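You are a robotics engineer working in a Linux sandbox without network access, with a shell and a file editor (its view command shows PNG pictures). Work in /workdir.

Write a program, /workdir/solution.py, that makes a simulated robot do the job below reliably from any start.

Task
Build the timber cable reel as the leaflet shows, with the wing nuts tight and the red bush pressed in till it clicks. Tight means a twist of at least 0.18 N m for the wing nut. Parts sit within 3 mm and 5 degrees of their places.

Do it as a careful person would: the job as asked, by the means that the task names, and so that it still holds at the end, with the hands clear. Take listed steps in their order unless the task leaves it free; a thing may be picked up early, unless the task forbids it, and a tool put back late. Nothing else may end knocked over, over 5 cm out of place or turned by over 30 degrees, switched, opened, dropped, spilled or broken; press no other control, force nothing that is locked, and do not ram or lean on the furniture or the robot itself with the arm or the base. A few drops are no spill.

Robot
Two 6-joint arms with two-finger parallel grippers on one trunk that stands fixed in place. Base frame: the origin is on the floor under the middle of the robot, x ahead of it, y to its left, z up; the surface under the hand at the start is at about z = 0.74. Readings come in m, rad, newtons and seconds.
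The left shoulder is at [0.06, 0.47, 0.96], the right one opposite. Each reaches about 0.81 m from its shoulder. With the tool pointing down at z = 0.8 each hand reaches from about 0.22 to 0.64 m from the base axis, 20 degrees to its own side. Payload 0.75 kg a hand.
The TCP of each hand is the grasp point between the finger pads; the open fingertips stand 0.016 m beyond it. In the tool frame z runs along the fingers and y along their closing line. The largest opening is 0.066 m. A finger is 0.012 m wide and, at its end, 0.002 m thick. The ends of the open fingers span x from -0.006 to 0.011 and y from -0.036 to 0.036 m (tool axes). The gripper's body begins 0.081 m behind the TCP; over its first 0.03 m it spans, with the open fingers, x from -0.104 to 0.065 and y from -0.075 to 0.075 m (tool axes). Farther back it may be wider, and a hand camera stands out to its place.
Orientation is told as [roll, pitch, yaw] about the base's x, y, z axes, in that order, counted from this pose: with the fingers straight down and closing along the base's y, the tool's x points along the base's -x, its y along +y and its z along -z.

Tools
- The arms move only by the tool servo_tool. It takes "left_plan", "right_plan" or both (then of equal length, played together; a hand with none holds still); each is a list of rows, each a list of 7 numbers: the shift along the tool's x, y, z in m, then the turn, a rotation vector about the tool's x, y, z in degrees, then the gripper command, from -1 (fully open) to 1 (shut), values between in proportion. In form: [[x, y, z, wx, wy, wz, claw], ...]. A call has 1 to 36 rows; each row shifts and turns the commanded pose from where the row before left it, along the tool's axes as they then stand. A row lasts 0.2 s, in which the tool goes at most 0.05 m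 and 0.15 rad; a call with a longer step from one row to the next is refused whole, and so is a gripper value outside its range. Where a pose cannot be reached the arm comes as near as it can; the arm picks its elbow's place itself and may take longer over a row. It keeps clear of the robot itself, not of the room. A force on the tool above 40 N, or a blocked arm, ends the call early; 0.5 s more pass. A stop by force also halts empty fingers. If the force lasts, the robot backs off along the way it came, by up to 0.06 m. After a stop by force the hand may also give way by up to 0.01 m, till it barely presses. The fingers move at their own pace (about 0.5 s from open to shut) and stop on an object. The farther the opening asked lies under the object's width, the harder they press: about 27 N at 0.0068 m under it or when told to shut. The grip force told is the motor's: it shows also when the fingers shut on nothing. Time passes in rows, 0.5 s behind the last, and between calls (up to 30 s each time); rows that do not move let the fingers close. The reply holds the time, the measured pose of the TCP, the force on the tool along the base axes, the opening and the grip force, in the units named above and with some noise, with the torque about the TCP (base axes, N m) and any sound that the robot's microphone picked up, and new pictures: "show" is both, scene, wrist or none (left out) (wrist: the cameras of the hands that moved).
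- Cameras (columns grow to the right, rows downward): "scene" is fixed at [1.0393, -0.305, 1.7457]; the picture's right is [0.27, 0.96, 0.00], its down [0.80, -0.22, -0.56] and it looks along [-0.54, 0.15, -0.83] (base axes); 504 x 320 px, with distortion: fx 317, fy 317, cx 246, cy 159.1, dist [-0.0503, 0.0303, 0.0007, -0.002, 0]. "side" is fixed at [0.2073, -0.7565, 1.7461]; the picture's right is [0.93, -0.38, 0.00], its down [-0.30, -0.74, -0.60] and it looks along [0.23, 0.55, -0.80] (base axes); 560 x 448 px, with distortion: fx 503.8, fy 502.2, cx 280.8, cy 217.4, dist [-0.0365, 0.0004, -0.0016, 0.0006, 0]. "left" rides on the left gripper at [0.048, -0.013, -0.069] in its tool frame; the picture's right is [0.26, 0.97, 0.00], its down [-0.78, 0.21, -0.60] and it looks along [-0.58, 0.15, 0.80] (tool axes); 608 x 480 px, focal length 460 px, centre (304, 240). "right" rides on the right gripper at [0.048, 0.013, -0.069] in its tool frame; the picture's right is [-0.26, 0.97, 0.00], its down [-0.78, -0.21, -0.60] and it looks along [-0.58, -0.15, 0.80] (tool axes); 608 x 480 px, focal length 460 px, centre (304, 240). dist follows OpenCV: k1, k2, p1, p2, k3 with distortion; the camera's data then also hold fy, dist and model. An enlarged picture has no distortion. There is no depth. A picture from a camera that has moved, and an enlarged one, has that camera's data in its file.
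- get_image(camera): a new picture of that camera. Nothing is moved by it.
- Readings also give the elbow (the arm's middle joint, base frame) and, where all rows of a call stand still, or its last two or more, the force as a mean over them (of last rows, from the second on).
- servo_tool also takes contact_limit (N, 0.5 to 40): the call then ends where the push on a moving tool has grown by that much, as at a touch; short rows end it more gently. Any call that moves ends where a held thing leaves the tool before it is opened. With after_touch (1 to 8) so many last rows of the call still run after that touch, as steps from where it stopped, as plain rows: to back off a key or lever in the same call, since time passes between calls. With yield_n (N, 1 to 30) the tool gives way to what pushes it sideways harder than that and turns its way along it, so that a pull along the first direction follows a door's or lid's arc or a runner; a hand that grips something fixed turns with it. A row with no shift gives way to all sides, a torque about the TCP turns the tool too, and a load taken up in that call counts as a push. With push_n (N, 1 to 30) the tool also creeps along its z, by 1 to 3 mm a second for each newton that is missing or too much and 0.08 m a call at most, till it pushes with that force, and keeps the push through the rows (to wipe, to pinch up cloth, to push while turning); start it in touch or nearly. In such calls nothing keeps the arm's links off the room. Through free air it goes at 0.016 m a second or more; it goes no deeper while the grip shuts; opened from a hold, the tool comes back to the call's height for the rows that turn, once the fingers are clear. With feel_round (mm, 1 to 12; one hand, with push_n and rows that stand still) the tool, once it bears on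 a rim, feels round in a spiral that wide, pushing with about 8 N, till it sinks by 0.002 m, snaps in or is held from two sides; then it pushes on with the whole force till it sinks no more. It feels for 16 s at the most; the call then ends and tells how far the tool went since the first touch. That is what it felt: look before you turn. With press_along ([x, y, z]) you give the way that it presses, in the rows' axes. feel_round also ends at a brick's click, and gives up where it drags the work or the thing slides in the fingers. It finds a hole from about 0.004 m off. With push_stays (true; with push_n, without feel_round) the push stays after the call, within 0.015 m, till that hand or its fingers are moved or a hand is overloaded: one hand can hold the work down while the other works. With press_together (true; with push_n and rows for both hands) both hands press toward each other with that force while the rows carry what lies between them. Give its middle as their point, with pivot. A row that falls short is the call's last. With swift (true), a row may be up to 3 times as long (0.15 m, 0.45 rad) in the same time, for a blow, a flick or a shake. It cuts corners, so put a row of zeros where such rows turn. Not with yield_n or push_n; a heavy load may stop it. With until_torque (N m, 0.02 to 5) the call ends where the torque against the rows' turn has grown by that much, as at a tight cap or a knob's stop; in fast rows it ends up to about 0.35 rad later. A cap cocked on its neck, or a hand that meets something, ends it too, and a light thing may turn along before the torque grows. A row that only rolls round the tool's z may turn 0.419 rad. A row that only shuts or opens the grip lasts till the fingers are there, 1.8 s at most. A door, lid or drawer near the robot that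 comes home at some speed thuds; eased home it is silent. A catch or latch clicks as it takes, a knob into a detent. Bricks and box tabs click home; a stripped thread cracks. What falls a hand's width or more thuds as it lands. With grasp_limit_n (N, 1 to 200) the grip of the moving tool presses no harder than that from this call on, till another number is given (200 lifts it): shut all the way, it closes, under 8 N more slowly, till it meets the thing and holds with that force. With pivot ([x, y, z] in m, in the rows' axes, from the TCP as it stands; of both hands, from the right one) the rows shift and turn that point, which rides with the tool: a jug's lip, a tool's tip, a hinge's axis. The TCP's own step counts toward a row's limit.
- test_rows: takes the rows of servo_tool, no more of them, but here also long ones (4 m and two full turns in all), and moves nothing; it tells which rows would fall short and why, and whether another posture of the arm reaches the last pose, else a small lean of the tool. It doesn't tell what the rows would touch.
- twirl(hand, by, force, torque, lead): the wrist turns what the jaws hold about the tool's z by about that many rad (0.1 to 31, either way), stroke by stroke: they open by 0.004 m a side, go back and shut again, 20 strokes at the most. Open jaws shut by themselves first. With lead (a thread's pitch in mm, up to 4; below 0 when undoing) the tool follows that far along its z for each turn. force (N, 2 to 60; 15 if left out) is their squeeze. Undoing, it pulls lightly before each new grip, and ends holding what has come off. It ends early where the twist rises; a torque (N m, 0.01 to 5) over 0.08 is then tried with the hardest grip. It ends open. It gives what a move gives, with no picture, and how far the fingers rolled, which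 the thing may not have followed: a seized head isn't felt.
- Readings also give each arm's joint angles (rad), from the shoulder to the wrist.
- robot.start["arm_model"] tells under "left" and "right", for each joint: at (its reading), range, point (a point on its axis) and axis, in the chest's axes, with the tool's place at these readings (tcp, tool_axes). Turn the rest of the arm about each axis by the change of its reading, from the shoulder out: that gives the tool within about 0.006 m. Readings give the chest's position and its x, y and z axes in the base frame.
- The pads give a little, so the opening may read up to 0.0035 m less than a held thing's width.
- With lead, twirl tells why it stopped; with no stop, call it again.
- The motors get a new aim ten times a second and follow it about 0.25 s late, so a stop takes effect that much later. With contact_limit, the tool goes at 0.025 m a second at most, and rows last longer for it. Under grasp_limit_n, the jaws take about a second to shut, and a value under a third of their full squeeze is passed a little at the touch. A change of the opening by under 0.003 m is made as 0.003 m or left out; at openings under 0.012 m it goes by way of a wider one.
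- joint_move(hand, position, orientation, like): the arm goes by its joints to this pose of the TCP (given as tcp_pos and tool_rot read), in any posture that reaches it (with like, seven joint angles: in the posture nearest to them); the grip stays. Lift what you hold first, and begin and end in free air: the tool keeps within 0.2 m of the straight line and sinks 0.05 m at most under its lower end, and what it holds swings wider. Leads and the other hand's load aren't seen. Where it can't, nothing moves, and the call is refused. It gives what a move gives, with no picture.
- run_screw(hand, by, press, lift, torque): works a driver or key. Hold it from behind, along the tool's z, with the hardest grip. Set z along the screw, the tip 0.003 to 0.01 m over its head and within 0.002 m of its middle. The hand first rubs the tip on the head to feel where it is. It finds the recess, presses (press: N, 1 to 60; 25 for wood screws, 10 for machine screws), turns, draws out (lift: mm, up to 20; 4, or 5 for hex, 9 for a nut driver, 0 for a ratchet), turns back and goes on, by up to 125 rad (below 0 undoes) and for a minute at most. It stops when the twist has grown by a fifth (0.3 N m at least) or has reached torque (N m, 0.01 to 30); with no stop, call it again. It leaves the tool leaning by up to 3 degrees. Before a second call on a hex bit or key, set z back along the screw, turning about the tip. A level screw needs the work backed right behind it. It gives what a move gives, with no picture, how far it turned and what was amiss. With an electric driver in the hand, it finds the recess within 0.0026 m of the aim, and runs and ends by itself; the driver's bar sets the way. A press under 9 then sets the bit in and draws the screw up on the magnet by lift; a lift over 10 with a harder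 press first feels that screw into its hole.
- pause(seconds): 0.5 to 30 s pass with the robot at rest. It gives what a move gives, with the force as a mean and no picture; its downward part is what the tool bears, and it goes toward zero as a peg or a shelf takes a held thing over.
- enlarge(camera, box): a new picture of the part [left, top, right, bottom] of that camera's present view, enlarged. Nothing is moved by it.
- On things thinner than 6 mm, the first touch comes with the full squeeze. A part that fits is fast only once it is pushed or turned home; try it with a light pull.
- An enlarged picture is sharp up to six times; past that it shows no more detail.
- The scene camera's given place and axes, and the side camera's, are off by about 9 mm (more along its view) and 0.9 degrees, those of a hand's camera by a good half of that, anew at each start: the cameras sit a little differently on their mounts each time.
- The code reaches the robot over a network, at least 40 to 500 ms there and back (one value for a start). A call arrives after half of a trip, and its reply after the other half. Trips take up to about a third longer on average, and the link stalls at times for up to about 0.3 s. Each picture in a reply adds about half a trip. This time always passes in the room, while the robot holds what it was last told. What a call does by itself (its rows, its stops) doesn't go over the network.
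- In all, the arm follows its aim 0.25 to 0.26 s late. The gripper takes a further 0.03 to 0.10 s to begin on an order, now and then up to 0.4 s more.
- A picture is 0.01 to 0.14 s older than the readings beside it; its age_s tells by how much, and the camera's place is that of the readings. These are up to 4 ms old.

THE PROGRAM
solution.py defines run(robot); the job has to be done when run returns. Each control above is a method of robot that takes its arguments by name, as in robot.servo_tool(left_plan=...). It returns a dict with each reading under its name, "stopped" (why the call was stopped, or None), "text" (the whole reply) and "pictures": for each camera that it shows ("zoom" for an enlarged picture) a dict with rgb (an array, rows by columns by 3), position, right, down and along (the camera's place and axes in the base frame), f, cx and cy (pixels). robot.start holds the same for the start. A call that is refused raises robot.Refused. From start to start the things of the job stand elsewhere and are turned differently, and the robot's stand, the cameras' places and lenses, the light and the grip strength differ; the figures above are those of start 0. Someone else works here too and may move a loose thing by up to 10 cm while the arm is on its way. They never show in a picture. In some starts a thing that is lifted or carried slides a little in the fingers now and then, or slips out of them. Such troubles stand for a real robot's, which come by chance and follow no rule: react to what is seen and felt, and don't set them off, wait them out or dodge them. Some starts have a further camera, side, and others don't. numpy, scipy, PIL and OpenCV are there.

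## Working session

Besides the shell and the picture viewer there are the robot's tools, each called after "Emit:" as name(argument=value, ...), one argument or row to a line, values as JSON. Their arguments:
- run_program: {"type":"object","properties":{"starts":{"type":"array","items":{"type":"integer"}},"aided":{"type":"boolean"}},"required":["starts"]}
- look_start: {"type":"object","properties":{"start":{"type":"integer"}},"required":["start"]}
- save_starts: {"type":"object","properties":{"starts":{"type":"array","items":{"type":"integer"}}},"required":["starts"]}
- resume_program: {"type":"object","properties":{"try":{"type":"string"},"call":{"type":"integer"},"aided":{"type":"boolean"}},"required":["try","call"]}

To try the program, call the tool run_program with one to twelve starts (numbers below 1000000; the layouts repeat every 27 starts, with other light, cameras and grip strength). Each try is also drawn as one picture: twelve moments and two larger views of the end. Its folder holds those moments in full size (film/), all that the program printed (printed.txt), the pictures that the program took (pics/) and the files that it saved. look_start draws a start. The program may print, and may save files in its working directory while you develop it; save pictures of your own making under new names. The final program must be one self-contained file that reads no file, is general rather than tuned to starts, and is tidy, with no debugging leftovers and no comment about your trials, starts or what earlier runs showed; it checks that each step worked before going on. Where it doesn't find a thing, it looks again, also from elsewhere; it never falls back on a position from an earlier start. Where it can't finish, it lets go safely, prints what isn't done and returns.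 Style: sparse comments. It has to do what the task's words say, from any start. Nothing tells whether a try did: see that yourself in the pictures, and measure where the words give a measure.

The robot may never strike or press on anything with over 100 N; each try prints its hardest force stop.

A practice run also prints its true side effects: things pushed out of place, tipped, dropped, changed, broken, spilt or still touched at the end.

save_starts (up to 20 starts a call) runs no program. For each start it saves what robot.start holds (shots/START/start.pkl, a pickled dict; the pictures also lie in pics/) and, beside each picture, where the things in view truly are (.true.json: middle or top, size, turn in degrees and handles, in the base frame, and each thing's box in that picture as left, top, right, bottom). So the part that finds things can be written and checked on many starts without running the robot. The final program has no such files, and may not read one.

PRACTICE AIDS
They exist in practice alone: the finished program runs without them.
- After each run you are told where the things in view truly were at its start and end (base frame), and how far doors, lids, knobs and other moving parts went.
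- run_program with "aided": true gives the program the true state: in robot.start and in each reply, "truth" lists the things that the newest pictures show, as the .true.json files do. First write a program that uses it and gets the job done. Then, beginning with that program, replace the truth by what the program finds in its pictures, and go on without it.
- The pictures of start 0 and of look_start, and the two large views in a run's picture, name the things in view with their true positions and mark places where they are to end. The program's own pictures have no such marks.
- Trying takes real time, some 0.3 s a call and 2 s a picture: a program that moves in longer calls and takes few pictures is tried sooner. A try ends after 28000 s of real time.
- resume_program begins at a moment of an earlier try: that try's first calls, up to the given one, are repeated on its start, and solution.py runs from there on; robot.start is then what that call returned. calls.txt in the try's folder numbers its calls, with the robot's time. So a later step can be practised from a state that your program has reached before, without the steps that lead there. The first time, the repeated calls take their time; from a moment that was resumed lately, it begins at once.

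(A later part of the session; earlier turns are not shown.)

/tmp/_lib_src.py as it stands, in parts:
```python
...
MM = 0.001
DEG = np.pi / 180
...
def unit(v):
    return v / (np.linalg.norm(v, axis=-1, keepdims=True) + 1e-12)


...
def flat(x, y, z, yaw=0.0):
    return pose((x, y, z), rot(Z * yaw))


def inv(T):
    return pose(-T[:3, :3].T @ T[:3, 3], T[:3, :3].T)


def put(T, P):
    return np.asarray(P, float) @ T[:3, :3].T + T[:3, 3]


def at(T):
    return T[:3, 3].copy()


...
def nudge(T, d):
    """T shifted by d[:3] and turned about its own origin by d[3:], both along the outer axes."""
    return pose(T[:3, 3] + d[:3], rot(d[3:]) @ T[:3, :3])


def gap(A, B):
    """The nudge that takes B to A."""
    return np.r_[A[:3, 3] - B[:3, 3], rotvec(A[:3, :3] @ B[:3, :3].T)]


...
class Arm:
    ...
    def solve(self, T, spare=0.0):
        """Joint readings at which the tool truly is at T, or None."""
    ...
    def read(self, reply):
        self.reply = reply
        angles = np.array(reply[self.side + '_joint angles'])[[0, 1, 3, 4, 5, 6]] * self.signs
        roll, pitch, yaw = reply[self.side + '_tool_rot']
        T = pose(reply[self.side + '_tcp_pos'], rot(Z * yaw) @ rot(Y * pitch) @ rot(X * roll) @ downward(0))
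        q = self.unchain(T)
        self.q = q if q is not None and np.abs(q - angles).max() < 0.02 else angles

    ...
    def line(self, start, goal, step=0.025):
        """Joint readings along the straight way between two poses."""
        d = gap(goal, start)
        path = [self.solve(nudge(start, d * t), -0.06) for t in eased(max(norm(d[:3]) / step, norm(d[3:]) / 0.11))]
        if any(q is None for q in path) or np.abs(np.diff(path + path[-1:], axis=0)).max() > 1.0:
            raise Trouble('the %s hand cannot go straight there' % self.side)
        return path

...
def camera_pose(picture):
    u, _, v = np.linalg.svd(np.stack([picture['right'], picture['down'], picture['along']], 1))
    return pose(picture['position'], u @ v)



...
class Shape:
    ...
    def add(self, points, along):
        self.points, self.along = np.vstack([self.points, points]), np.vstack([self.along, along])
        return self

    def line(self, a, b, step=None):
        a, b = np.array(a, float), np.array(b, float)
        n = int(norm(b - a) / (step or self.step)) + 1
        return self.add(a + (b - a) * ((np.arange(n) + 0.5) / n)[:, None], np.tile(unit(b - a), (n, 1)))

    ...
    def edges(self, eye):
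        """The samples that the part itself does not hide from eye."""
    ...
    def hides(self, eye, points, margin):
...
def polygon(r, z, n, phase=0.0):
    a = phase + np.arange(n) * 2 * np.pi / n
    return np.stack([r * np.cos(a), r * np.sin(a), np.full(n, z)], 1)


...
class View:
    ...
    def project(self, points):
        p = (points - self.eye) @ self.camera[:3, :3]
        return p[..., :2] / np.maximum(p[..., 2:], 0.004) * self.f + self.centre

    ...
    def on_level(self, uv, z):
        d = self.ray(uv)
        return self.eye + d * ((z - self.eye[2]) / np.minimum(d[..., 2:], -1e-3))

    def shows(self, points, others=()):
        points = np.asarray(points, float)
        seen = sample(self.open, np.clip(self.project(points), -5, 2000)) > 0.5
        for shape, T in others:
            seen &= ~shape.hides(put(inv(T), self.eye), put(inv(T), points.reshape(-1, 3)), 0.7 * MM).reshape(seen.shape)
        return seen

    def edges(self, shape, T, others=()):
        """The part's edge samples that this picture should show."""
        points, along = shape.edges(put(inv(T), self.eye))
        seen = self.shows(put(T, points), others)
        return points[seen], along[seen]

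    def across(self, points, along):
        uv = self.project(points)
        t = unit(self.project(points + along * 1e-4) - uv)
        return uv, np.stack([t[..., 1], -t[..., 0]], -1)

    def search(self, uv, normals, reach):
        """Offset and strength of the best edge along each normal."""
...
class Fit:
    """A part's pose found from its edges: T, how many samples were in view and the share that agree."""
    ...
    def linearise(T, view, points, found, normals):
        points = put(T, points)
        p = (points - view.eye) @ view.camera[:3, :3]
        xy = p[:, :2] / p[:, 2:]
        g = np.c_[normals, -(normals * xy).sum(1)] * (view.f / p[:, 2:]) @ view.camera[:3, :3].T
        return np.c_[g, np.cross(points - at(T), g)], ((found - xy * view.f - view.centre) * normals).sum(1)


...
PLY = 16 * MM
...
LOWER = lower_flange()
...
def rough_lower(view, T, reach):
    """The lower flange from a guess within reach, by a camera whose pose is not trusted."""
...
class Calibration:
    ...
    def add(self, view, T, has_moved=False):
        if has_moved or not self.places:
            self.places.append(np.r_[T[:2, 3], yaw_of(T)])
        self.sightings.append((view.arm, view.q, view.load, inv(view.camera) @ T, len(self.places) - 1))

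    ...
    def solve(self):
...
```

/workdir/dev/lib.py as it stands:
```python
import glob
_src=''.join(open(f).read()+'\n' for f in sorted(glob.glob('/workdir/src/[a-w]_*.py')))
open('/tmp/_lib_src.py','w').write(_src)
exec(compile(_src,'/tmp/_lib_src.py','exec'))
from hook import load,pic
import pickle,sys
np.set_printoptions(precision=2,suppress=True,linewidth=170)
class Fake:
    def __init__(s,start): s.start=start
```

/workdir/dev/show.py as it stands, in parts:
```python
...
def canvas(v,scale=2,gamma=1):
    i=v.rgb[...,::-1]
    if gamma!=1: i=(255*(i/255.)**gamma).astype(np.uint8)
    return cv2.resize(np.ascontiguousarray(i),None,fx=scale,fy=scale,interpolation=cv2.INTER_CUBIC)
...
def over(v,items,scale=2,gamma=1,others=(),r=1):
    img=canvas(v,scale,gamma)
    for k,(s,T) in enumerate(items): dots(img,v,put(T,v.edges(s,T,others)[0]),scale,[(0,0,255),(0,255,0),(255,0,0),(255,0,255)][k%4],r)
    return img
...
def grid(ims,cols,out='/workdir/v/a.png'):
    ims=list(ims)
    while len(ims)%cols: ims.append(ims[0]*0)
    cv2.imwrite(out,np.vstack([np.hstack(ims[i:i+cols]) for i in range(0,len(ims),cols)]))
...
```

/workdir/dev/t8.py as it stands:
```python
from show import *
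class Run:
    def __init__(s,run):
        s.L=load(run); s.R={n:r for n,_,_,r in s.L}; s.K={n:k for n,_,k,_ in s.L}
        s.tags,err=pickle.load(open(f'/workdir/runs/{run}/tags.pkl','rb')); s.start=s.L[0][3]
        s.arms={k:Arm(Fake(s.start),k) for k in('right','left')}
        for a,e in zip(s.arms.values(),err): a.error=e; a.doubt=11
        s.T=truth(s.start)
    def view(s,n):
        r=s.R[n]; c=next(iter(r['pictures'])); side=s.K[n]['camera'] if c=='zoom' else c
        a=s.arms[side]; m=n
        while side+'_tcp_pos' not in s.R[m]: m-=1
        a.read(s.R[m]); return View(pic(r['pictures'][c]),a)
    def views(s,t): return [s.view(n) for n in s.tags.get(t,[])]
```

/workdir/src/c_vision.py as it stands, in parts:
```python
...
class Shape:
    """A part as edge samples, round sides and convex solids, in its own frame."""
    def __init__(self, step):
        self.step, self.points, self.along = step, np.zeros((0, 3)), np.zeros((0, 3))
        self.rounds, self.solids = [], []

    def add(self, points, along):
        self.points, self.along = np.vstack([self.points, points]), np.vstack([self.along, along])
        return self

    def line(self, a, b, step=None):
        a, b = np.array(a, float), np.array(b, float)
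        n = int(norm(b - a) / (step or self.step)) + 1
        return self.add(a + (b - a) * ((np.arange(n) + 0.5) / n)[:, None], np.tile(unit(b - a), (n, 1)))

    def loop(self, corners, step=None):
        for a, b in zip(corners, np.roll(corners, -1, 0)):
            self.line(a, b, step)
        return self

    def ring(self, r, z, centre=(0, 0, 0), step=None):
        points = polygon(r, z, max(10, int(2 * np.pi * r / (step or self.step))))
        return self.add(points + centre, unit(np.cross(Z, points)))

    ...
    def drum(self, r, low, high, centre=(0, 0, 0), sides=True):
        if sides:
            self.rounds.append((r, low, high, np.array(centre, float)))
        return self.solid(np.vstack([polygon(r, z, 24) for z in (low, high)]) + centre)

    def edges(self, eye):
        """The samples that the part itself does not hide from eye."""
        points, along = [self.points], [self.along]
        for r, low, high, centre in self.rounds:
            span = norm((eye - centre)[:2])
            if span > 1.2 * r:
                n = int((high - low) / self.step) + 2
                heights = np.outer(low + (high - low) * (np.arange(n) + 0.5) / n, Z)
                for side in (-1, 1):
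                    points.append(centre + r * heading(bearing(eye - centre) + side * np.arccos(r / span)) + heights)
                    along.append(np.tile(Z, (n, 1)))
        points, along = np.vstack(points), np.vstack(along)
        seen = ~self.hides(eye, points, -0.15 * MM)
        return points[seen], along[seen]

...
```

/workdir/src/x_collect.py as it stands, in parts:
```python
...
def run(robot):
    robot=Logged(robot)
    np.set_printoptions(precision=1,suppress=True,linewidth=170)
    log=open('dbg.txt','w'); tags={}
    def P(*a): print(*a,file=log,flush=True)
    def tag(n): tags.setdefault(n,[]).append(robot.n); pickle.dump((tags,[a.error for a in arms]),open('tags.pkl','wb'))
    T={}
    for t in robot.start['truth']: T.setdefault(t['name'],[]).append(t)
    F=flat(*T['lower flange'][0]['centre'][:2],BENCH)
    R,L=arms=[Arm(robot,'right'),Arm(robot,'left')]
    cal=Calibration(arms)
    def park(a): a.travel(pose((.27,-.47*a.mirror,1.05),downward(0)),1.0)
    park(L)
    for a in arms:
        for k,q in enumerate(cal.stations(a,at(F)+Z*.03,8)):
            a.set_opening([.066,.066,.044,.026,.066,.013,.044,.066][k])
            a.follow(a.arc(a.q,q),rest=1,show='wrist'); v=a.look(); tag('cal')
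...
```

View /workdir/v/a.png

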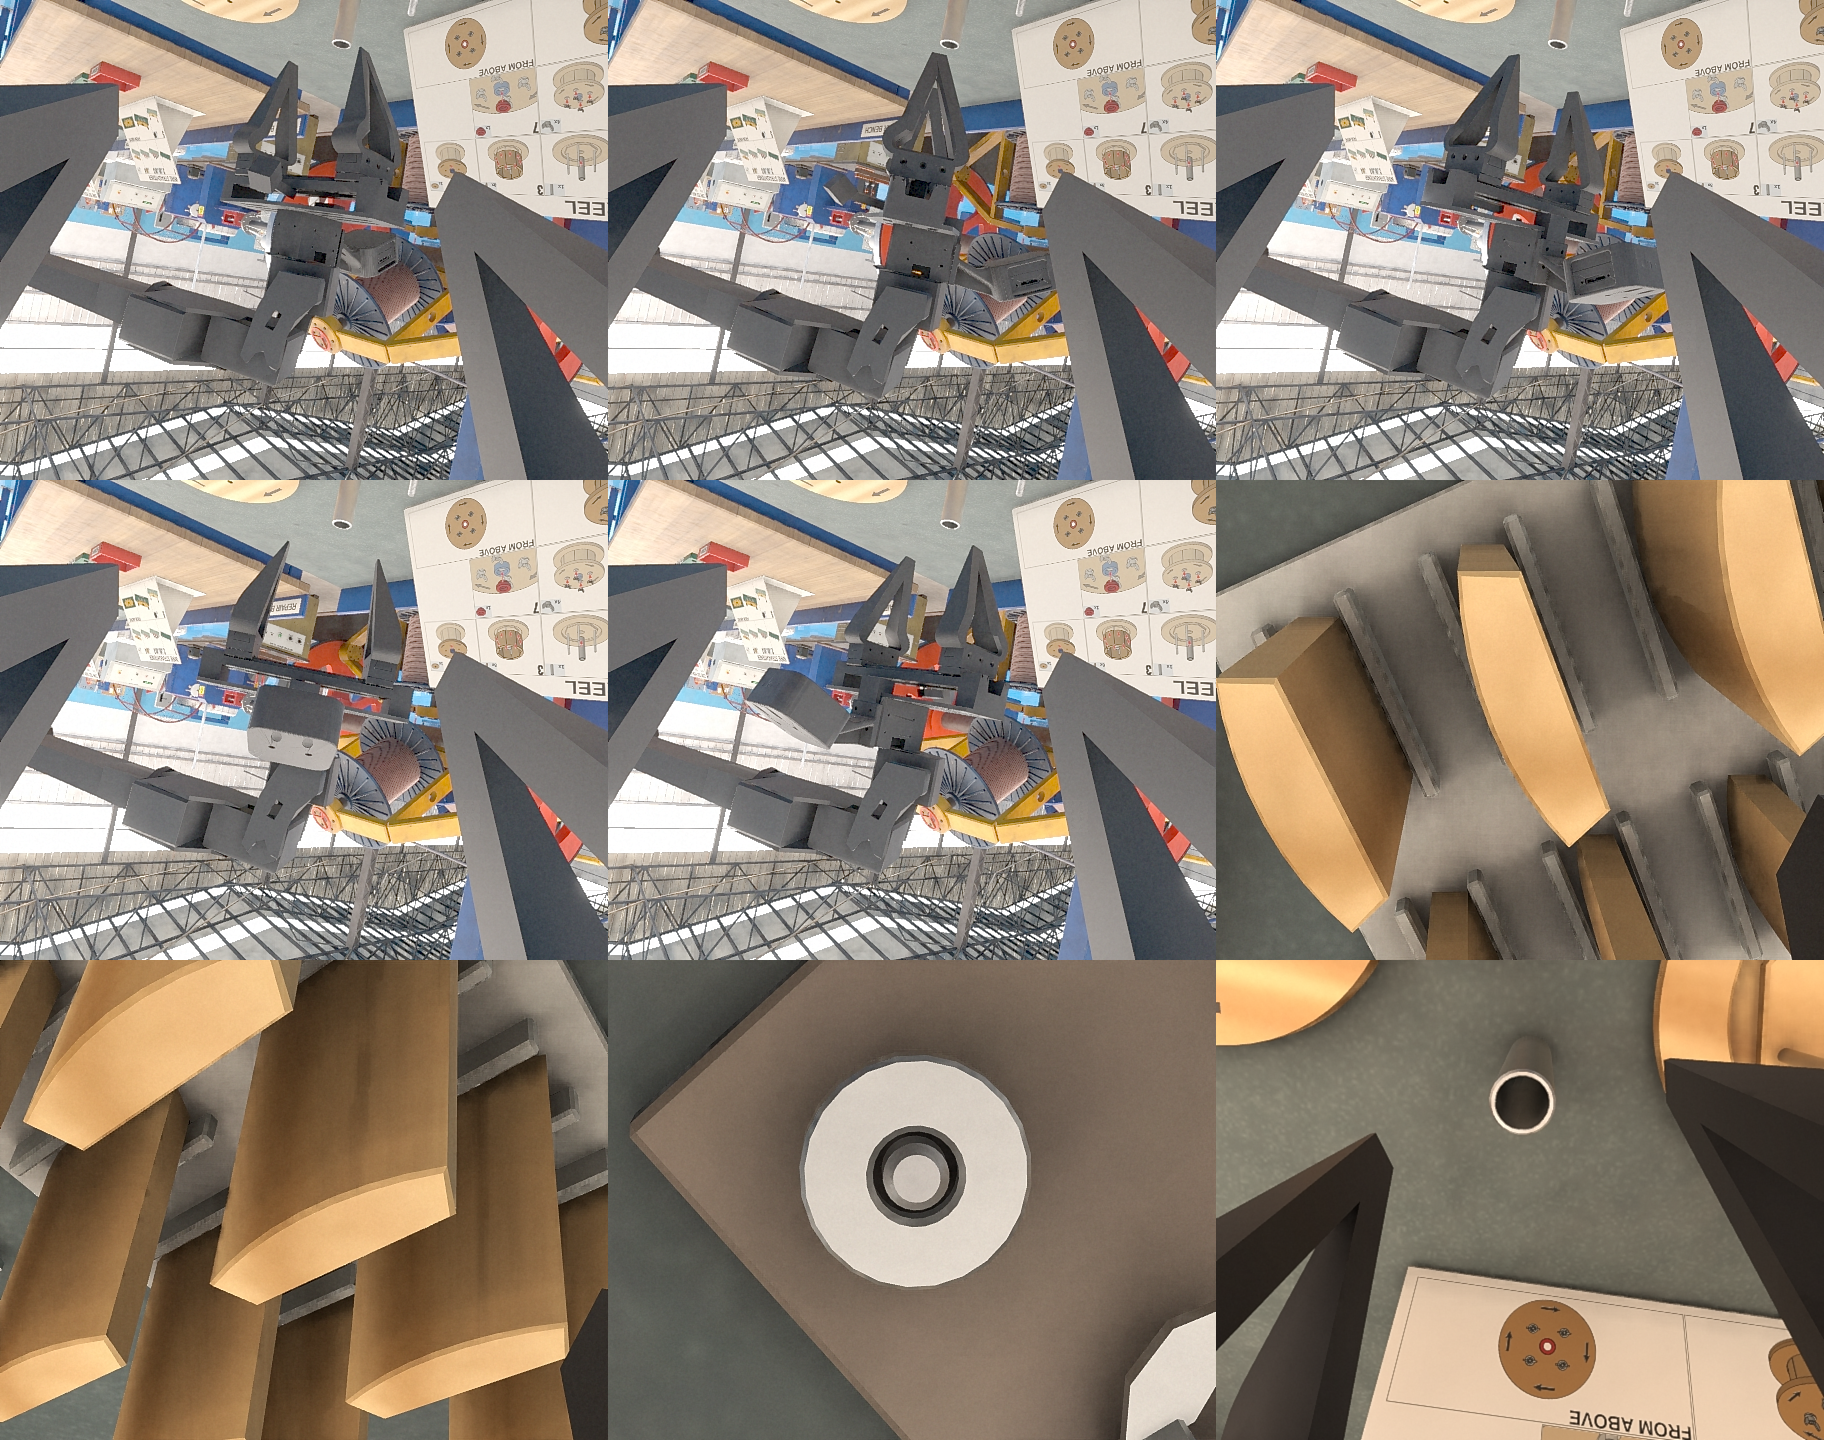

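```bash
cd /workdir/dev; cat >> show.py <<'E'
def rectify(v,O,U,V,ur,vr,ppm,gamma=1,step=10):
    """plane through O, axes U (right), V (up); ranges in mm"""
    us=np.arange(ur[0],ur[1],1/ppm); vs=np.arange(vr[1],vr[0],-1/ppm)
    P=O+us[None,:,None]*U*MM+vs[:,None,None]*V*MM
    uv=v.project(P).astype(np.float32); i=cv2.remap(canvas(v,1,gamma),uv[...,0],uv[...,1],cv2.INTER_CUBIC)
    o=i.copy()
    if step:
      for a in np.arange(np.ceil(ur[0]/step)*step,ur[1],step):
        x=int(round((a-ur[0])*ppm)); cv2.line(o,(x,0),(x,len(vs)),(0,255,0) if a else (0,0,255),1); cv2.putText(i,'%d'%a,(x+1,10),0,.33,(0,255,255),1);cv2.putText(o,'%d'%a,(x+1,10),0,.33,(0,255,255),1)
      for a in np.arange(np.ceil(vr[0]/step)*step,vr[1],step):
        y=int(round((vr[1]-a)*ppm)); cv2.line(o,(0,y),(len(us),y),(0,255,0) if a else (0,0,255),1); cv2.putText(i,'%d'%a,(0,y-1),0,.33,(0,255,255),1);cv2.putText(o,'%d'%a,(0,y-1),0,.33,(0,255,255),1)
    return cv2.addWeighted(i,.65,o,.35,0)
E
python3 - <<'E'
from t8 import *
r=Run('008_start4'); ims=[]
for k,n in enumerate(r.tags['hand']):
    v=r.view(n); a=r.arms['right']; a.read(r.R[n]); T=a.tool; print(put(inv(T),v.eye)*1e3)
    if k==1: ims.append(rectify(v,at(T),T[:3,0],T[:3,2],(-120,80),(-180,25),4,.55))
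    if k==3: ims.append(rectify(v,at(T),T[:3,1],T[:3,2],(-100,100),(-180,25),4,.55))
grid(ims,2)
E
```

```text
[ 239.08  230.95 -124.43]
[   3.04  334.56 -109.98]
[-238.2   236.55 -108.62]
[-337.38   -7.07 -111.18]
[-230.63 -247.54 -110.16]
```

View /workdir/v/a.png

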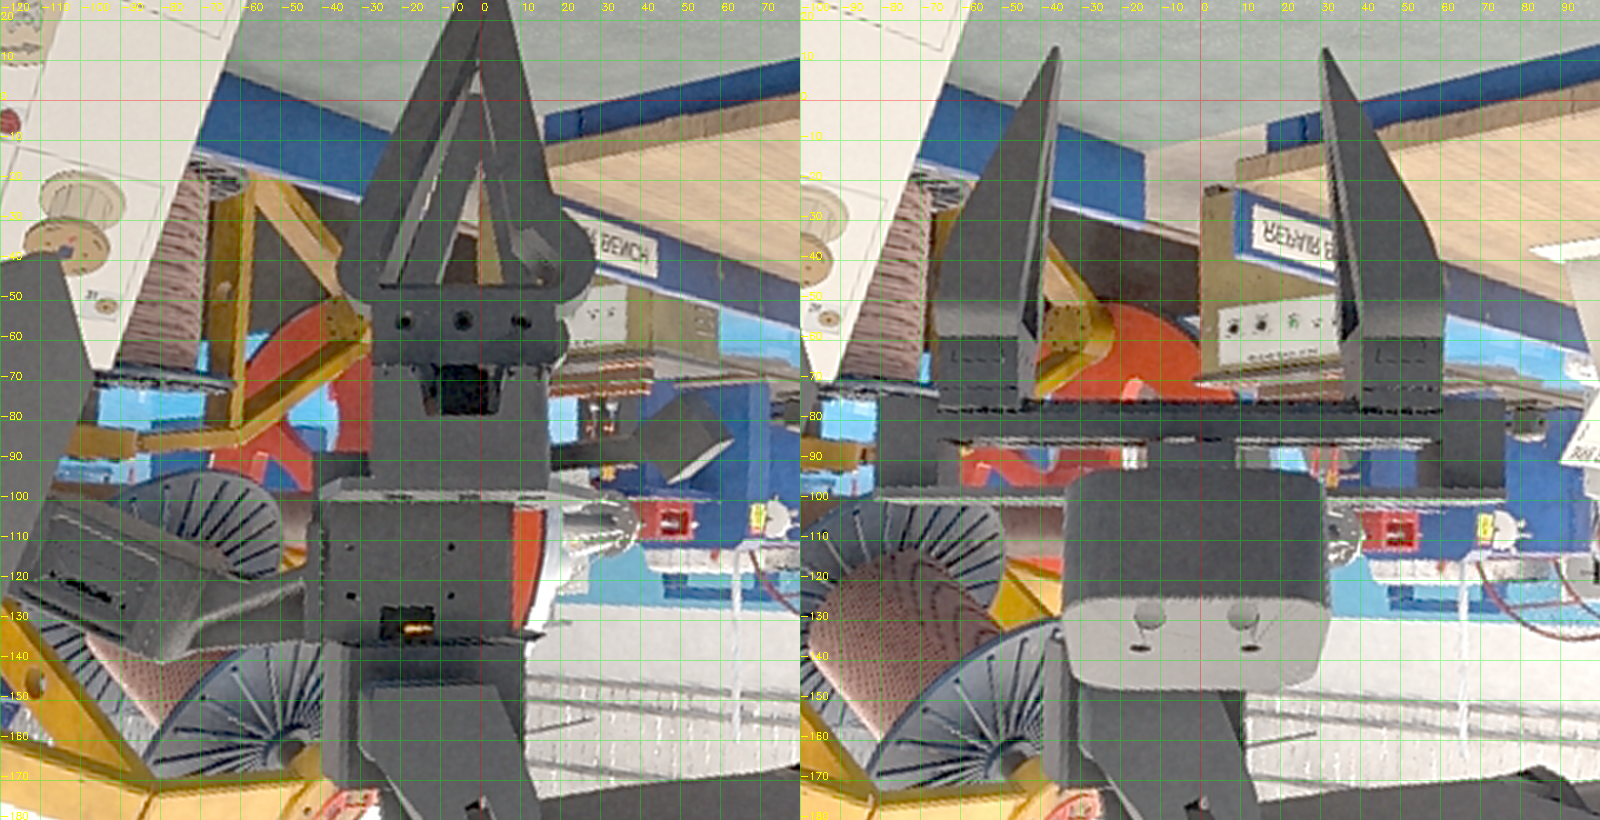

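```bash
cd /workdir/dev; cat > meas.py <<'E'
from t8 import *
def refine(make,g,groups,spread,reaches=(4,3,2,2,1.5),fixed=(),others=(),verbose=True):
    """make(g)->list of (name,Shape) with sample counts independent of small changes; groups=[(views,T)]"""
    keys=[k for k in g if k not in fixed]; g=dict(g); Ts=[T for _,T in groups]; sp=np.array(spread)
    for reach in reaches:
        S=make(g); Sd=[make({**g,k:g[k]+1e-3}) for k in keys]
        rows=[];ms=[];ws=[]
        for gi,(views,_) in enumerate(groups):
            T=Ts[gi]
            for v in views:
                eye=put(inv(T),v.eye)
                def allp(s):
                    h=s.solids; s.solids=[]; r=s.edges(eye); s.solids=h; return r
                P,D=allp(S); ok=~S.hides(eye,P,-.15*MM)&v.shows(put(T,P),others)
                if ok.sum()<3: continue
                uv,n=v.across(put(T,P[ok]),D[ok]@T[:3,:3].T); z=v.f/460; o,s=v.search(uv,n,reach*max(1,z*.7))
                J,m=Fit.linearise(T,v,P[ok],uv+o[:,None]*n,n)
                A=np.zeros((len(m),len(keys)+6*len(groups))); A[:,len(keys)+6*gi:][:,:6]=J
                for k,sd in enumerate(Sd):
                    Q=allp(sd)[0]
                    if len(Q)==len(P): A[:,k]=((v.project(put(T,Q[ok]))-uv)*n).sum(1)/1e-3
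                rows.append(A);ms.append(m);ws.append(s**4/(s**4+.15**4))
        A=np.vstack(rows);m=np.concatenate(ms);w0=np.concatenate(ws); d=np.zeros(A.shape[1])
        Pm=np.diag(np.r_[np.full(len(keys),1/2.**2),np.tile(1/sp**2,len(groups))]); off=np.r_[np.zeros(len(keys)),np.concatenate([gap(groups[i][1],Ts[i]) for i in range(len(Ts))])]
        for sc in(reach,reach/2,reach/3,.6):
            w=w0/(1+((m-A@d)/sc)**2)**2; H=A.T@(A*w[:,None])+Pm; d=np.linalg.solve(H,A.T@(w*m)+Pm@off)
        for k,x in zip(keys,d): g[k]+=x
        Ts=[nudge(T,d[len(keys)+6*i:][:6]) for i,T in enumerate(Ts)]
    sd=np.sqrt(np.diag(np.linalg.inv(H)))
    if verbose: print(' '.join('%s=%.2f(%.2f)'%(k,g[k],s) for k,s in zip(keys,sd)),'med',np.median(abs(m-A@d)).round(2))
    return g,Ts
def grouped(r,name):
    out=[]; zs=r.tags.get(name+'z',[]); ns=r.tags.get(name,[])
    for i,n in enumerate(ns): out.append([r.view(n)]+[r.view(z) for z in zs if n<z<(ns+[1e9])[i+1]])
    return out
def ring(s,r,z,n,c=(0,0,0)):
    p=polygon(r*MM,z*MM,n); return s.add(p+c,unit(np.cross(Z,p)))
def line(s,a,b,n):
    a,b=np.array(a)*MM,np.array(b)*MM; return s.add(a+(b-a)*((np.arange(n)+.5)/n)[:,None],np.tile(unit(b-a),(n,1)))
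def loop(s,c,n):
    for a,b in zip(c,np.roll(c,-1,0)): line(s,a,b,n)
E
python3 - <<'E'
from meas import *
r=Run('008_start4'); t=r.T['lower flange'][0]; F=flat(*t['centre'][:2],.74,t['yaw']*DEG)
ims=[]
G=grouped(r,'flange')
for g in G[:3]:
    T=Fit(g[:1],LOWER,F,[.005]*3+[.005,.005,.02],(6,4,2)).T; print(gap(T,F)*1e3,put(inv(T),g[0].eye)*1e3)
    p=put(inv(T),g[2].on_level([304,240],.756))*1e3; print(p)
    ims.append(rectify(g[2],put(T,(0,0,PLY)),T[:3,0],T[:3,1],(p[0]-30,p[0]+30),(p[1]-30,p[1]+30),10,1,5))
    ims.append(rectify(g[1],put(T,(0,0,PLY)),T[:3,0],T[:3,1],(-20,20),(-20,20),15,.7,5))
grid(ims[::2]+ims[1::2],3)
E
```

```text
[-1.5   0.6  -1.66  4.29  5.11  3.62] [ 53.61   2.4  272.5 ]
[ 38.6  -61.31  17.49]
[-2.15  1.39 -1.14  4.25 10.09 -9.7 ] [-46.11 -39.28 280.9 ]
[ 40.02 -61.87  16.66]
[-0.96  0.9  -1.24  5.34  2.81 -2.6 ] [ 47.44 -31.08 270.47]
[ 21.37 -58.25  17.18]
```

View /workdir/v/a.png

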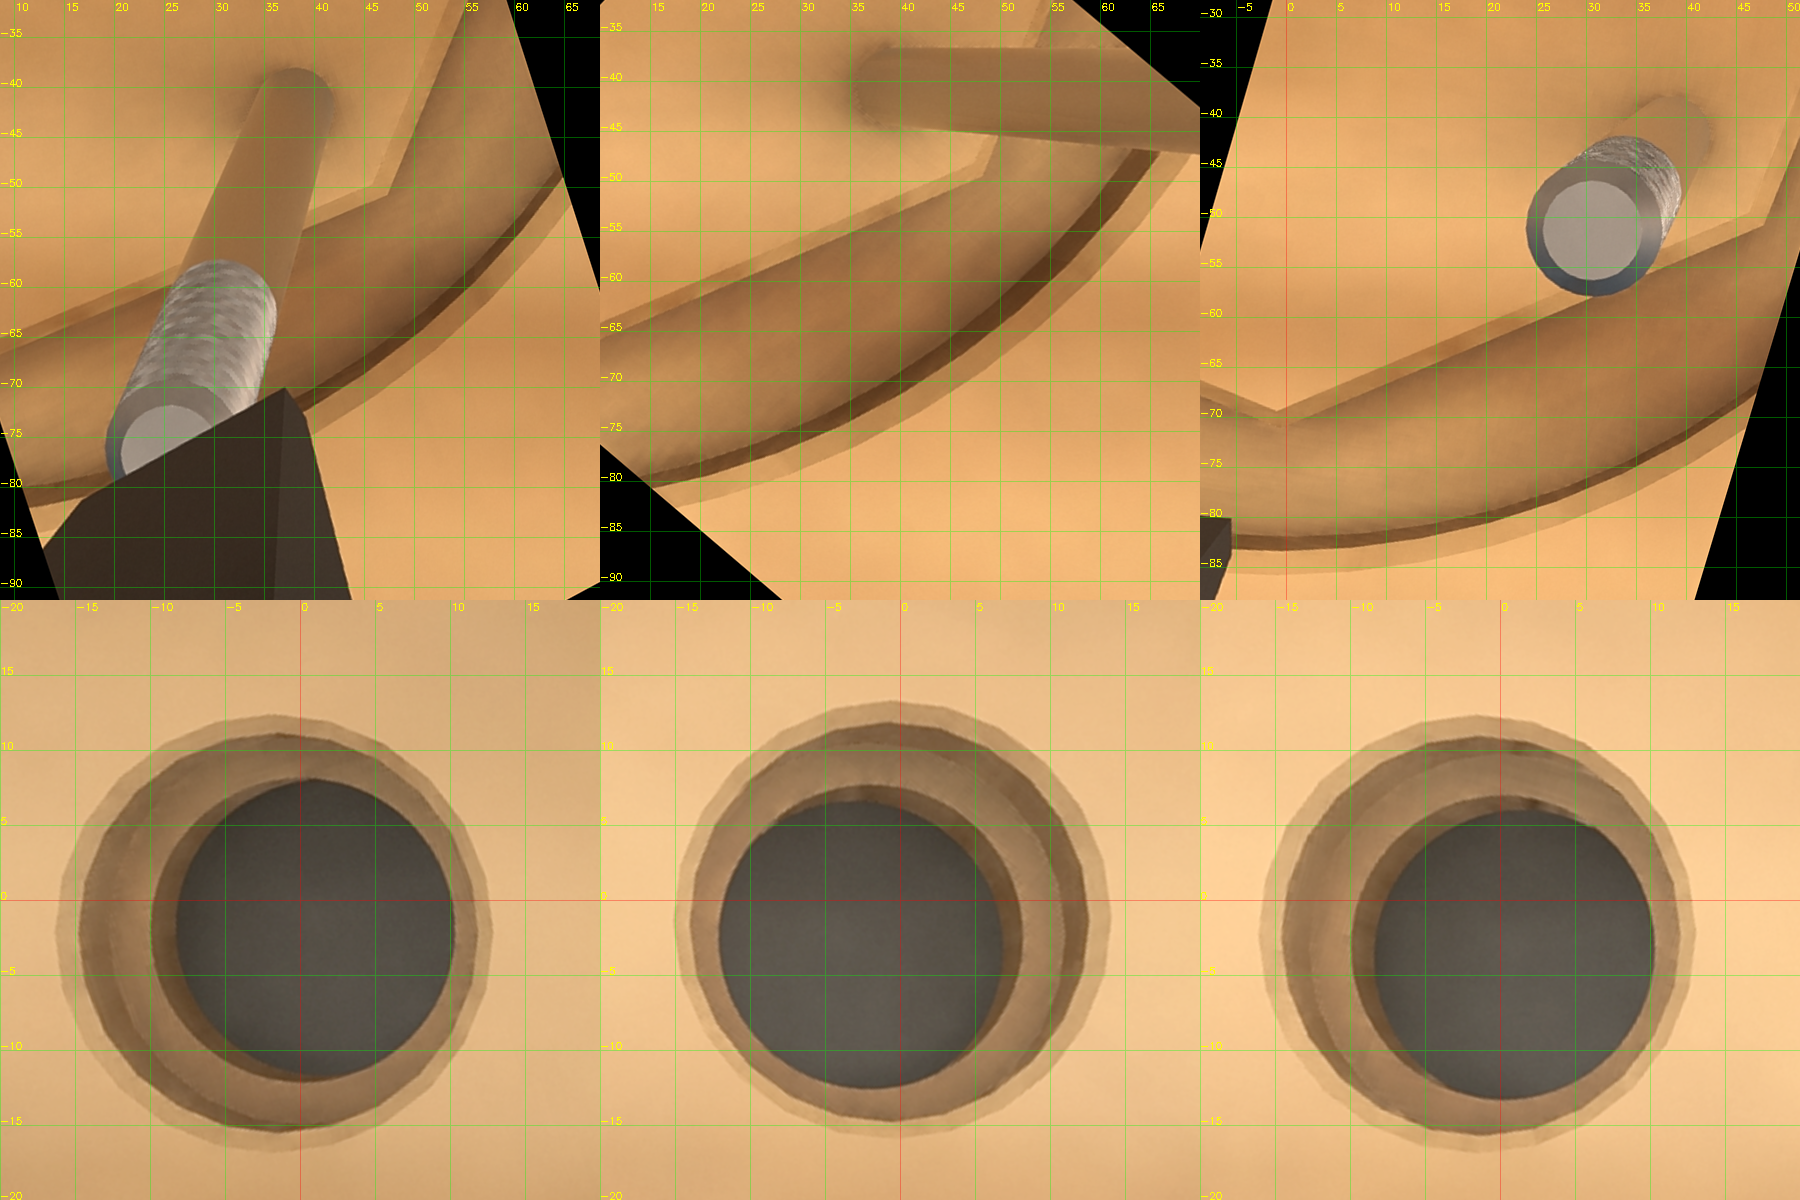

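```bash
cd /workdir/dev; python3 - <<'E'
from meas import *
r=Run('008_start4'); t=r.T['lower flange'][0]; F=flat(*t['centre'][:2],.74,t['yaw']*DEG)
ims=[]
G=grouped(r,'flange')
for g,n in zip(G[:3],r.tags['flange']):
    f=Fit(g[:1],LOWER,F,[.005]*3+[.005,.005,.02],(6,4,2)); print(f.share,f.seen)
    ims.append(over(g[0],[(LOWER,f.T)],2)[:560,250:950])
    a=r.R[n]['pictures']['right']; b=r.R[n+1]['pictures']['zoom']; print((gap(camera_pose(a),camera_pose(b)))*1e3, r.K[n+1],b['cx'],b['cy'],b['f'])
    x0,y0,x1,y1=r.K[n+1]['box']; small=cv2.resize(g[1].rgb,(x1-x0,y1-y0),interpolation=cv2.INTER_AREA)
    print(cv2.phaseCorrelate(small[...,0].astype(np.float32),g[0].rgb[y0:y1,x0:x1,0].astype(np.float32)))
grid(ims,3)
E
```

```text
0.3634105324745178 227
[ 0.    0.   -0.1  -0.23  0.06  0.02] {'camera': 'right', 'box': [227, 68, 379, 188]} 308.0 688.0 1841.8
((-0.16108465107780034, 0.41777594320008404), 0.9224622283379237)
0.526069164276123 260
[ 0.1  -0.1  -0.1  -0.15  0.08 -0.04] {'camera': 'right', 'box': [221, 67, 373, 187]} 332.0 692.0 1841.8
((0.045921517837555825, 0.08705524955083632), 0.9127543648084004)
0.31294888257980347 260
[ 0.    0.   -0.2  -0.19  0.24 -0.01] {'camera': 'right', 'box': [227, 72, 379, 192]} 308.0 672.0 1841.8
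((-0.32463889035278726, 0.7059912115553502), 0.8263670923312505)
```

View /workdir/v/a.png

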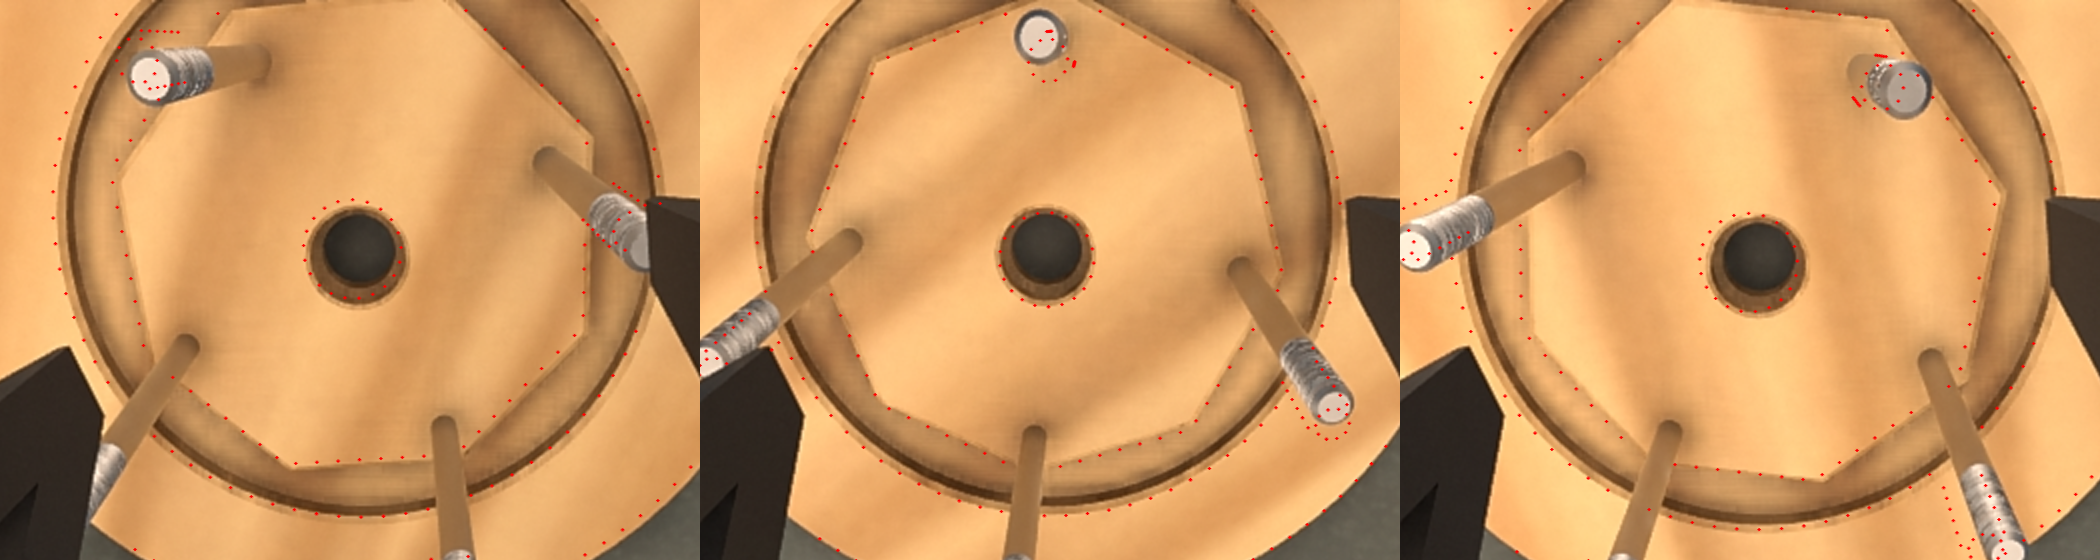

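```bash
cd /workdir; python3 - <<'E'
s=open('src/c_vision.py').read()
s=s.replace('''        self.rounds, self.solids = [], []

    def add(self, points, along):
        self.points, self.along = np.vstack([self.points, points]), np.vstack([self.along, along])
        return self
''','''        self.facing, self.rounds, self.solids = np.zeros((0, 3)), [], []

    def add(self, points, along, facing=None):
        """With facing (outward, upward), the samples show only from that side."""
        self.points, self.along = np.vstack([self.points, points]), np.vstack([self.along, along])
        self.facing = np.vstack([self.facing, facing[0] * np.cross(along, Z) + facing[1] * Z if facing else 0 * along])
        return self
''')
s=s.replace('''    def line(self, a, b, step=None):''','''    def line(self, a, b, step=None, facing=None):''')
s=s.replace("np.tile(unit(b - a), (n, 1)))","np.tile(unit(b - a), (n, 1)), facing)")
s=s.replace("def loop(self, corners, step=None):","def loop(self, corners, step=None, facing=None):").replace("self.line(a, b, step)","self.line(a, b, step, facing)")
s=s.replace("def ring(self, r, z, centre=(0, 0, 0), step=None):","def ring(self, r, z, centre=(0, 0, 0), step=None, facing=None):").replace("unit(np.cross(Z, points)))","unit(np.cross(Z, points)), facing)")
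s=s.replace('''        points, along = [self.points], [self.along]
''','''        front = ((eye - self.points) * self.facing).sum(1) >= 0
        points, along = [self.points[front]], [self.along[front]]
''')
open('src/c_vision.py','w').write(s)
s=open('dev/meas.py').read()
s=s.replace("def ring(s,r,z,n,c=(0,0,0)):","def ring(s,r,z,n,c=(0,0,0),f=None):").replace("unit(np.cross(Z,p)))","unit(np.cross(Z,p)),f)")
s=s.replace("def line(s,a,b,n):","def line(s,a,b,n,f=None):").replace("np.tile(unit(b-a),(n,1)))","np.tile(unit(b-a),(n,1)),f)").replace("def loop(s,c,n):","def loop(s,c,n,f=None):").replace("line(s,a,b,n)\n","line(s,a,b,n,f)\n")
open('dev/meas.py','w').write(s)
E
cd dev; cat > m_low.py <<'E'
from meas import *
def make(g):
    s=Shape(5*MM); c=1/np.cos(np.pi/8)
    ring(s,120,16,200); ring(s,120,16-g['ply'],200,f=(1,-.15))
    ring(s,g['g1'],16,200); ring(s,g['g0'],16-g['gc'],200,f=(-1,.7)); ring(s,g['g0'],16-g['gd'],200,f=(-1,-.15))
    loop(s,polygon(g['a1']*c,16,8),20); loop(s,polygon(g['a0']*c,16-g['gc'],8),20,(1,.7)); loop(s,polygon(g['a0']*c,16-g['gd'],8),20,(1,-.15))
    ring(s,g['s1'],16,60); ring(s,g['s0'],16-g['sc'],60,f=(-1,.7)); ring(s,g['s0'],16-g['sd'],60,f=(-1,-.1)); ring(s,g['sb'],16-g['sd'],60,f=(-1,0))
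    for rod in polygon(g['rr']*MM,0,4,np.pi/4):
        ring(s,g['rt'],g['zt'],20,rod); s.drum(g['r']*MM,.100,.122,rod); s.drum(.0039,.016,.1,rod,False); ring(s,g['r'],g['zth'],16,rod,(1,-.1)); ring(s,g['r'],g['zt']-g['tl'],16,rod,(1,.3))
    return s
g=dict(ply=16,g1=83.1,g0=81.3,gc=2,gd=8,a1=62,a0=63.7,s1=14.5,s0=13.3,sc=1.5,sd=8,sb=10,rr=55.6,rt=3,zt=126,r=4,zth=100,tl=2)
groups=[]
for run in('008_start4','008_start0','008_start15','008_start22'):
    r=Run(run); t=r.T['lower flange'][0]; F=flat(*t['centre'][:2],.74,t['yaw']*DEG)
    for vs in grouped(r,'flange')+[[v] for v in r.views('cal')]:
        f=rough_lower(vs[0],F,.02)
        if f.share>.6: groups.append((vs,f.T))
print(len(groups))
g,Ts=refine(make,g,groups,[.01]*6,(2,2,1.5,1.5,1.5))
print([round(np.mean(Fit(vs[:1],make(g),T,[.01]*6,(2,)).share),2) for (vs,_),T in zip(groups,Ts)])
grid([over(v,[(make(g),Ts[0])],1,r=1.3) for v in groups[0][0][1:]],3)
E
python3 m_low.py
```

```text
63
ply=15.09(0.12) g1=83.15(0.01) g0=81.22(0.01) gc=2.22(0.02) gd=9.01(0.03) a1=61.78(0.01) a0=63.65(0.01) s1=14.45(0.01) s0=13.24(0.01) sc=1.29(0.03) sd=9.01(0.03) sb=10.41(0.01) rr=55.90(0.01) rt=2.81(0.00) zt=125.56(0.04) r=3.88(0.01) zth=98.75(0.07) tl=2.71(0.04) med 0.19
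[np.float64(0.87), np.float64(0.88), np.float64(0.87), np.float64(0.85), np.float64(0.85), np.float64(0.83), np.float64(0.79), np.float64(0.86), np.float64(0.87), np.float64(0.87), np.float64(0.86), np.float64(0.88), np.float64(0.92), np.float64(0.57), np.float64(0.88), np.float64(0.88), np.float64(0.88), np.float64(0.87), np.float64(0.86), np.float64(0.86), np.float64(0.8), np.float64(0.78), np.float64(0.75), np.float64(0.84), np.float64(0.84), np.float64(0.81), np.float64(0.84), np.float64(0.86), np.float64(0.59), np.float64(0.84), np.float64(0.88), np.float64(0.91), np.float64(0.84), np.float64(0.86), np.float64(0.86), np.float64(0.84), np.float64(0.84), np.float64(0.79), np.float64(0.75), np.float64(0.59), np.float64(0.85), np.float64(0.86), np.float64(0.81), np.float64(0.88), np.float64(0.55), np.float64(0.58), np.float64(0.86), np.float64(0.86), np.float64(0.82), np.float64(0.81), np.float64(0.81), np.float64(0.67), np.float64(0.64), np.float64(0.72), np.float64(0.68), np.float64(0.71), np.float64(0.84), np.float64(0.83), np.float64(0.85), np.float64(0.87), np.float64(0.88), np.float64(0.87), np.float64(0.85)]
```

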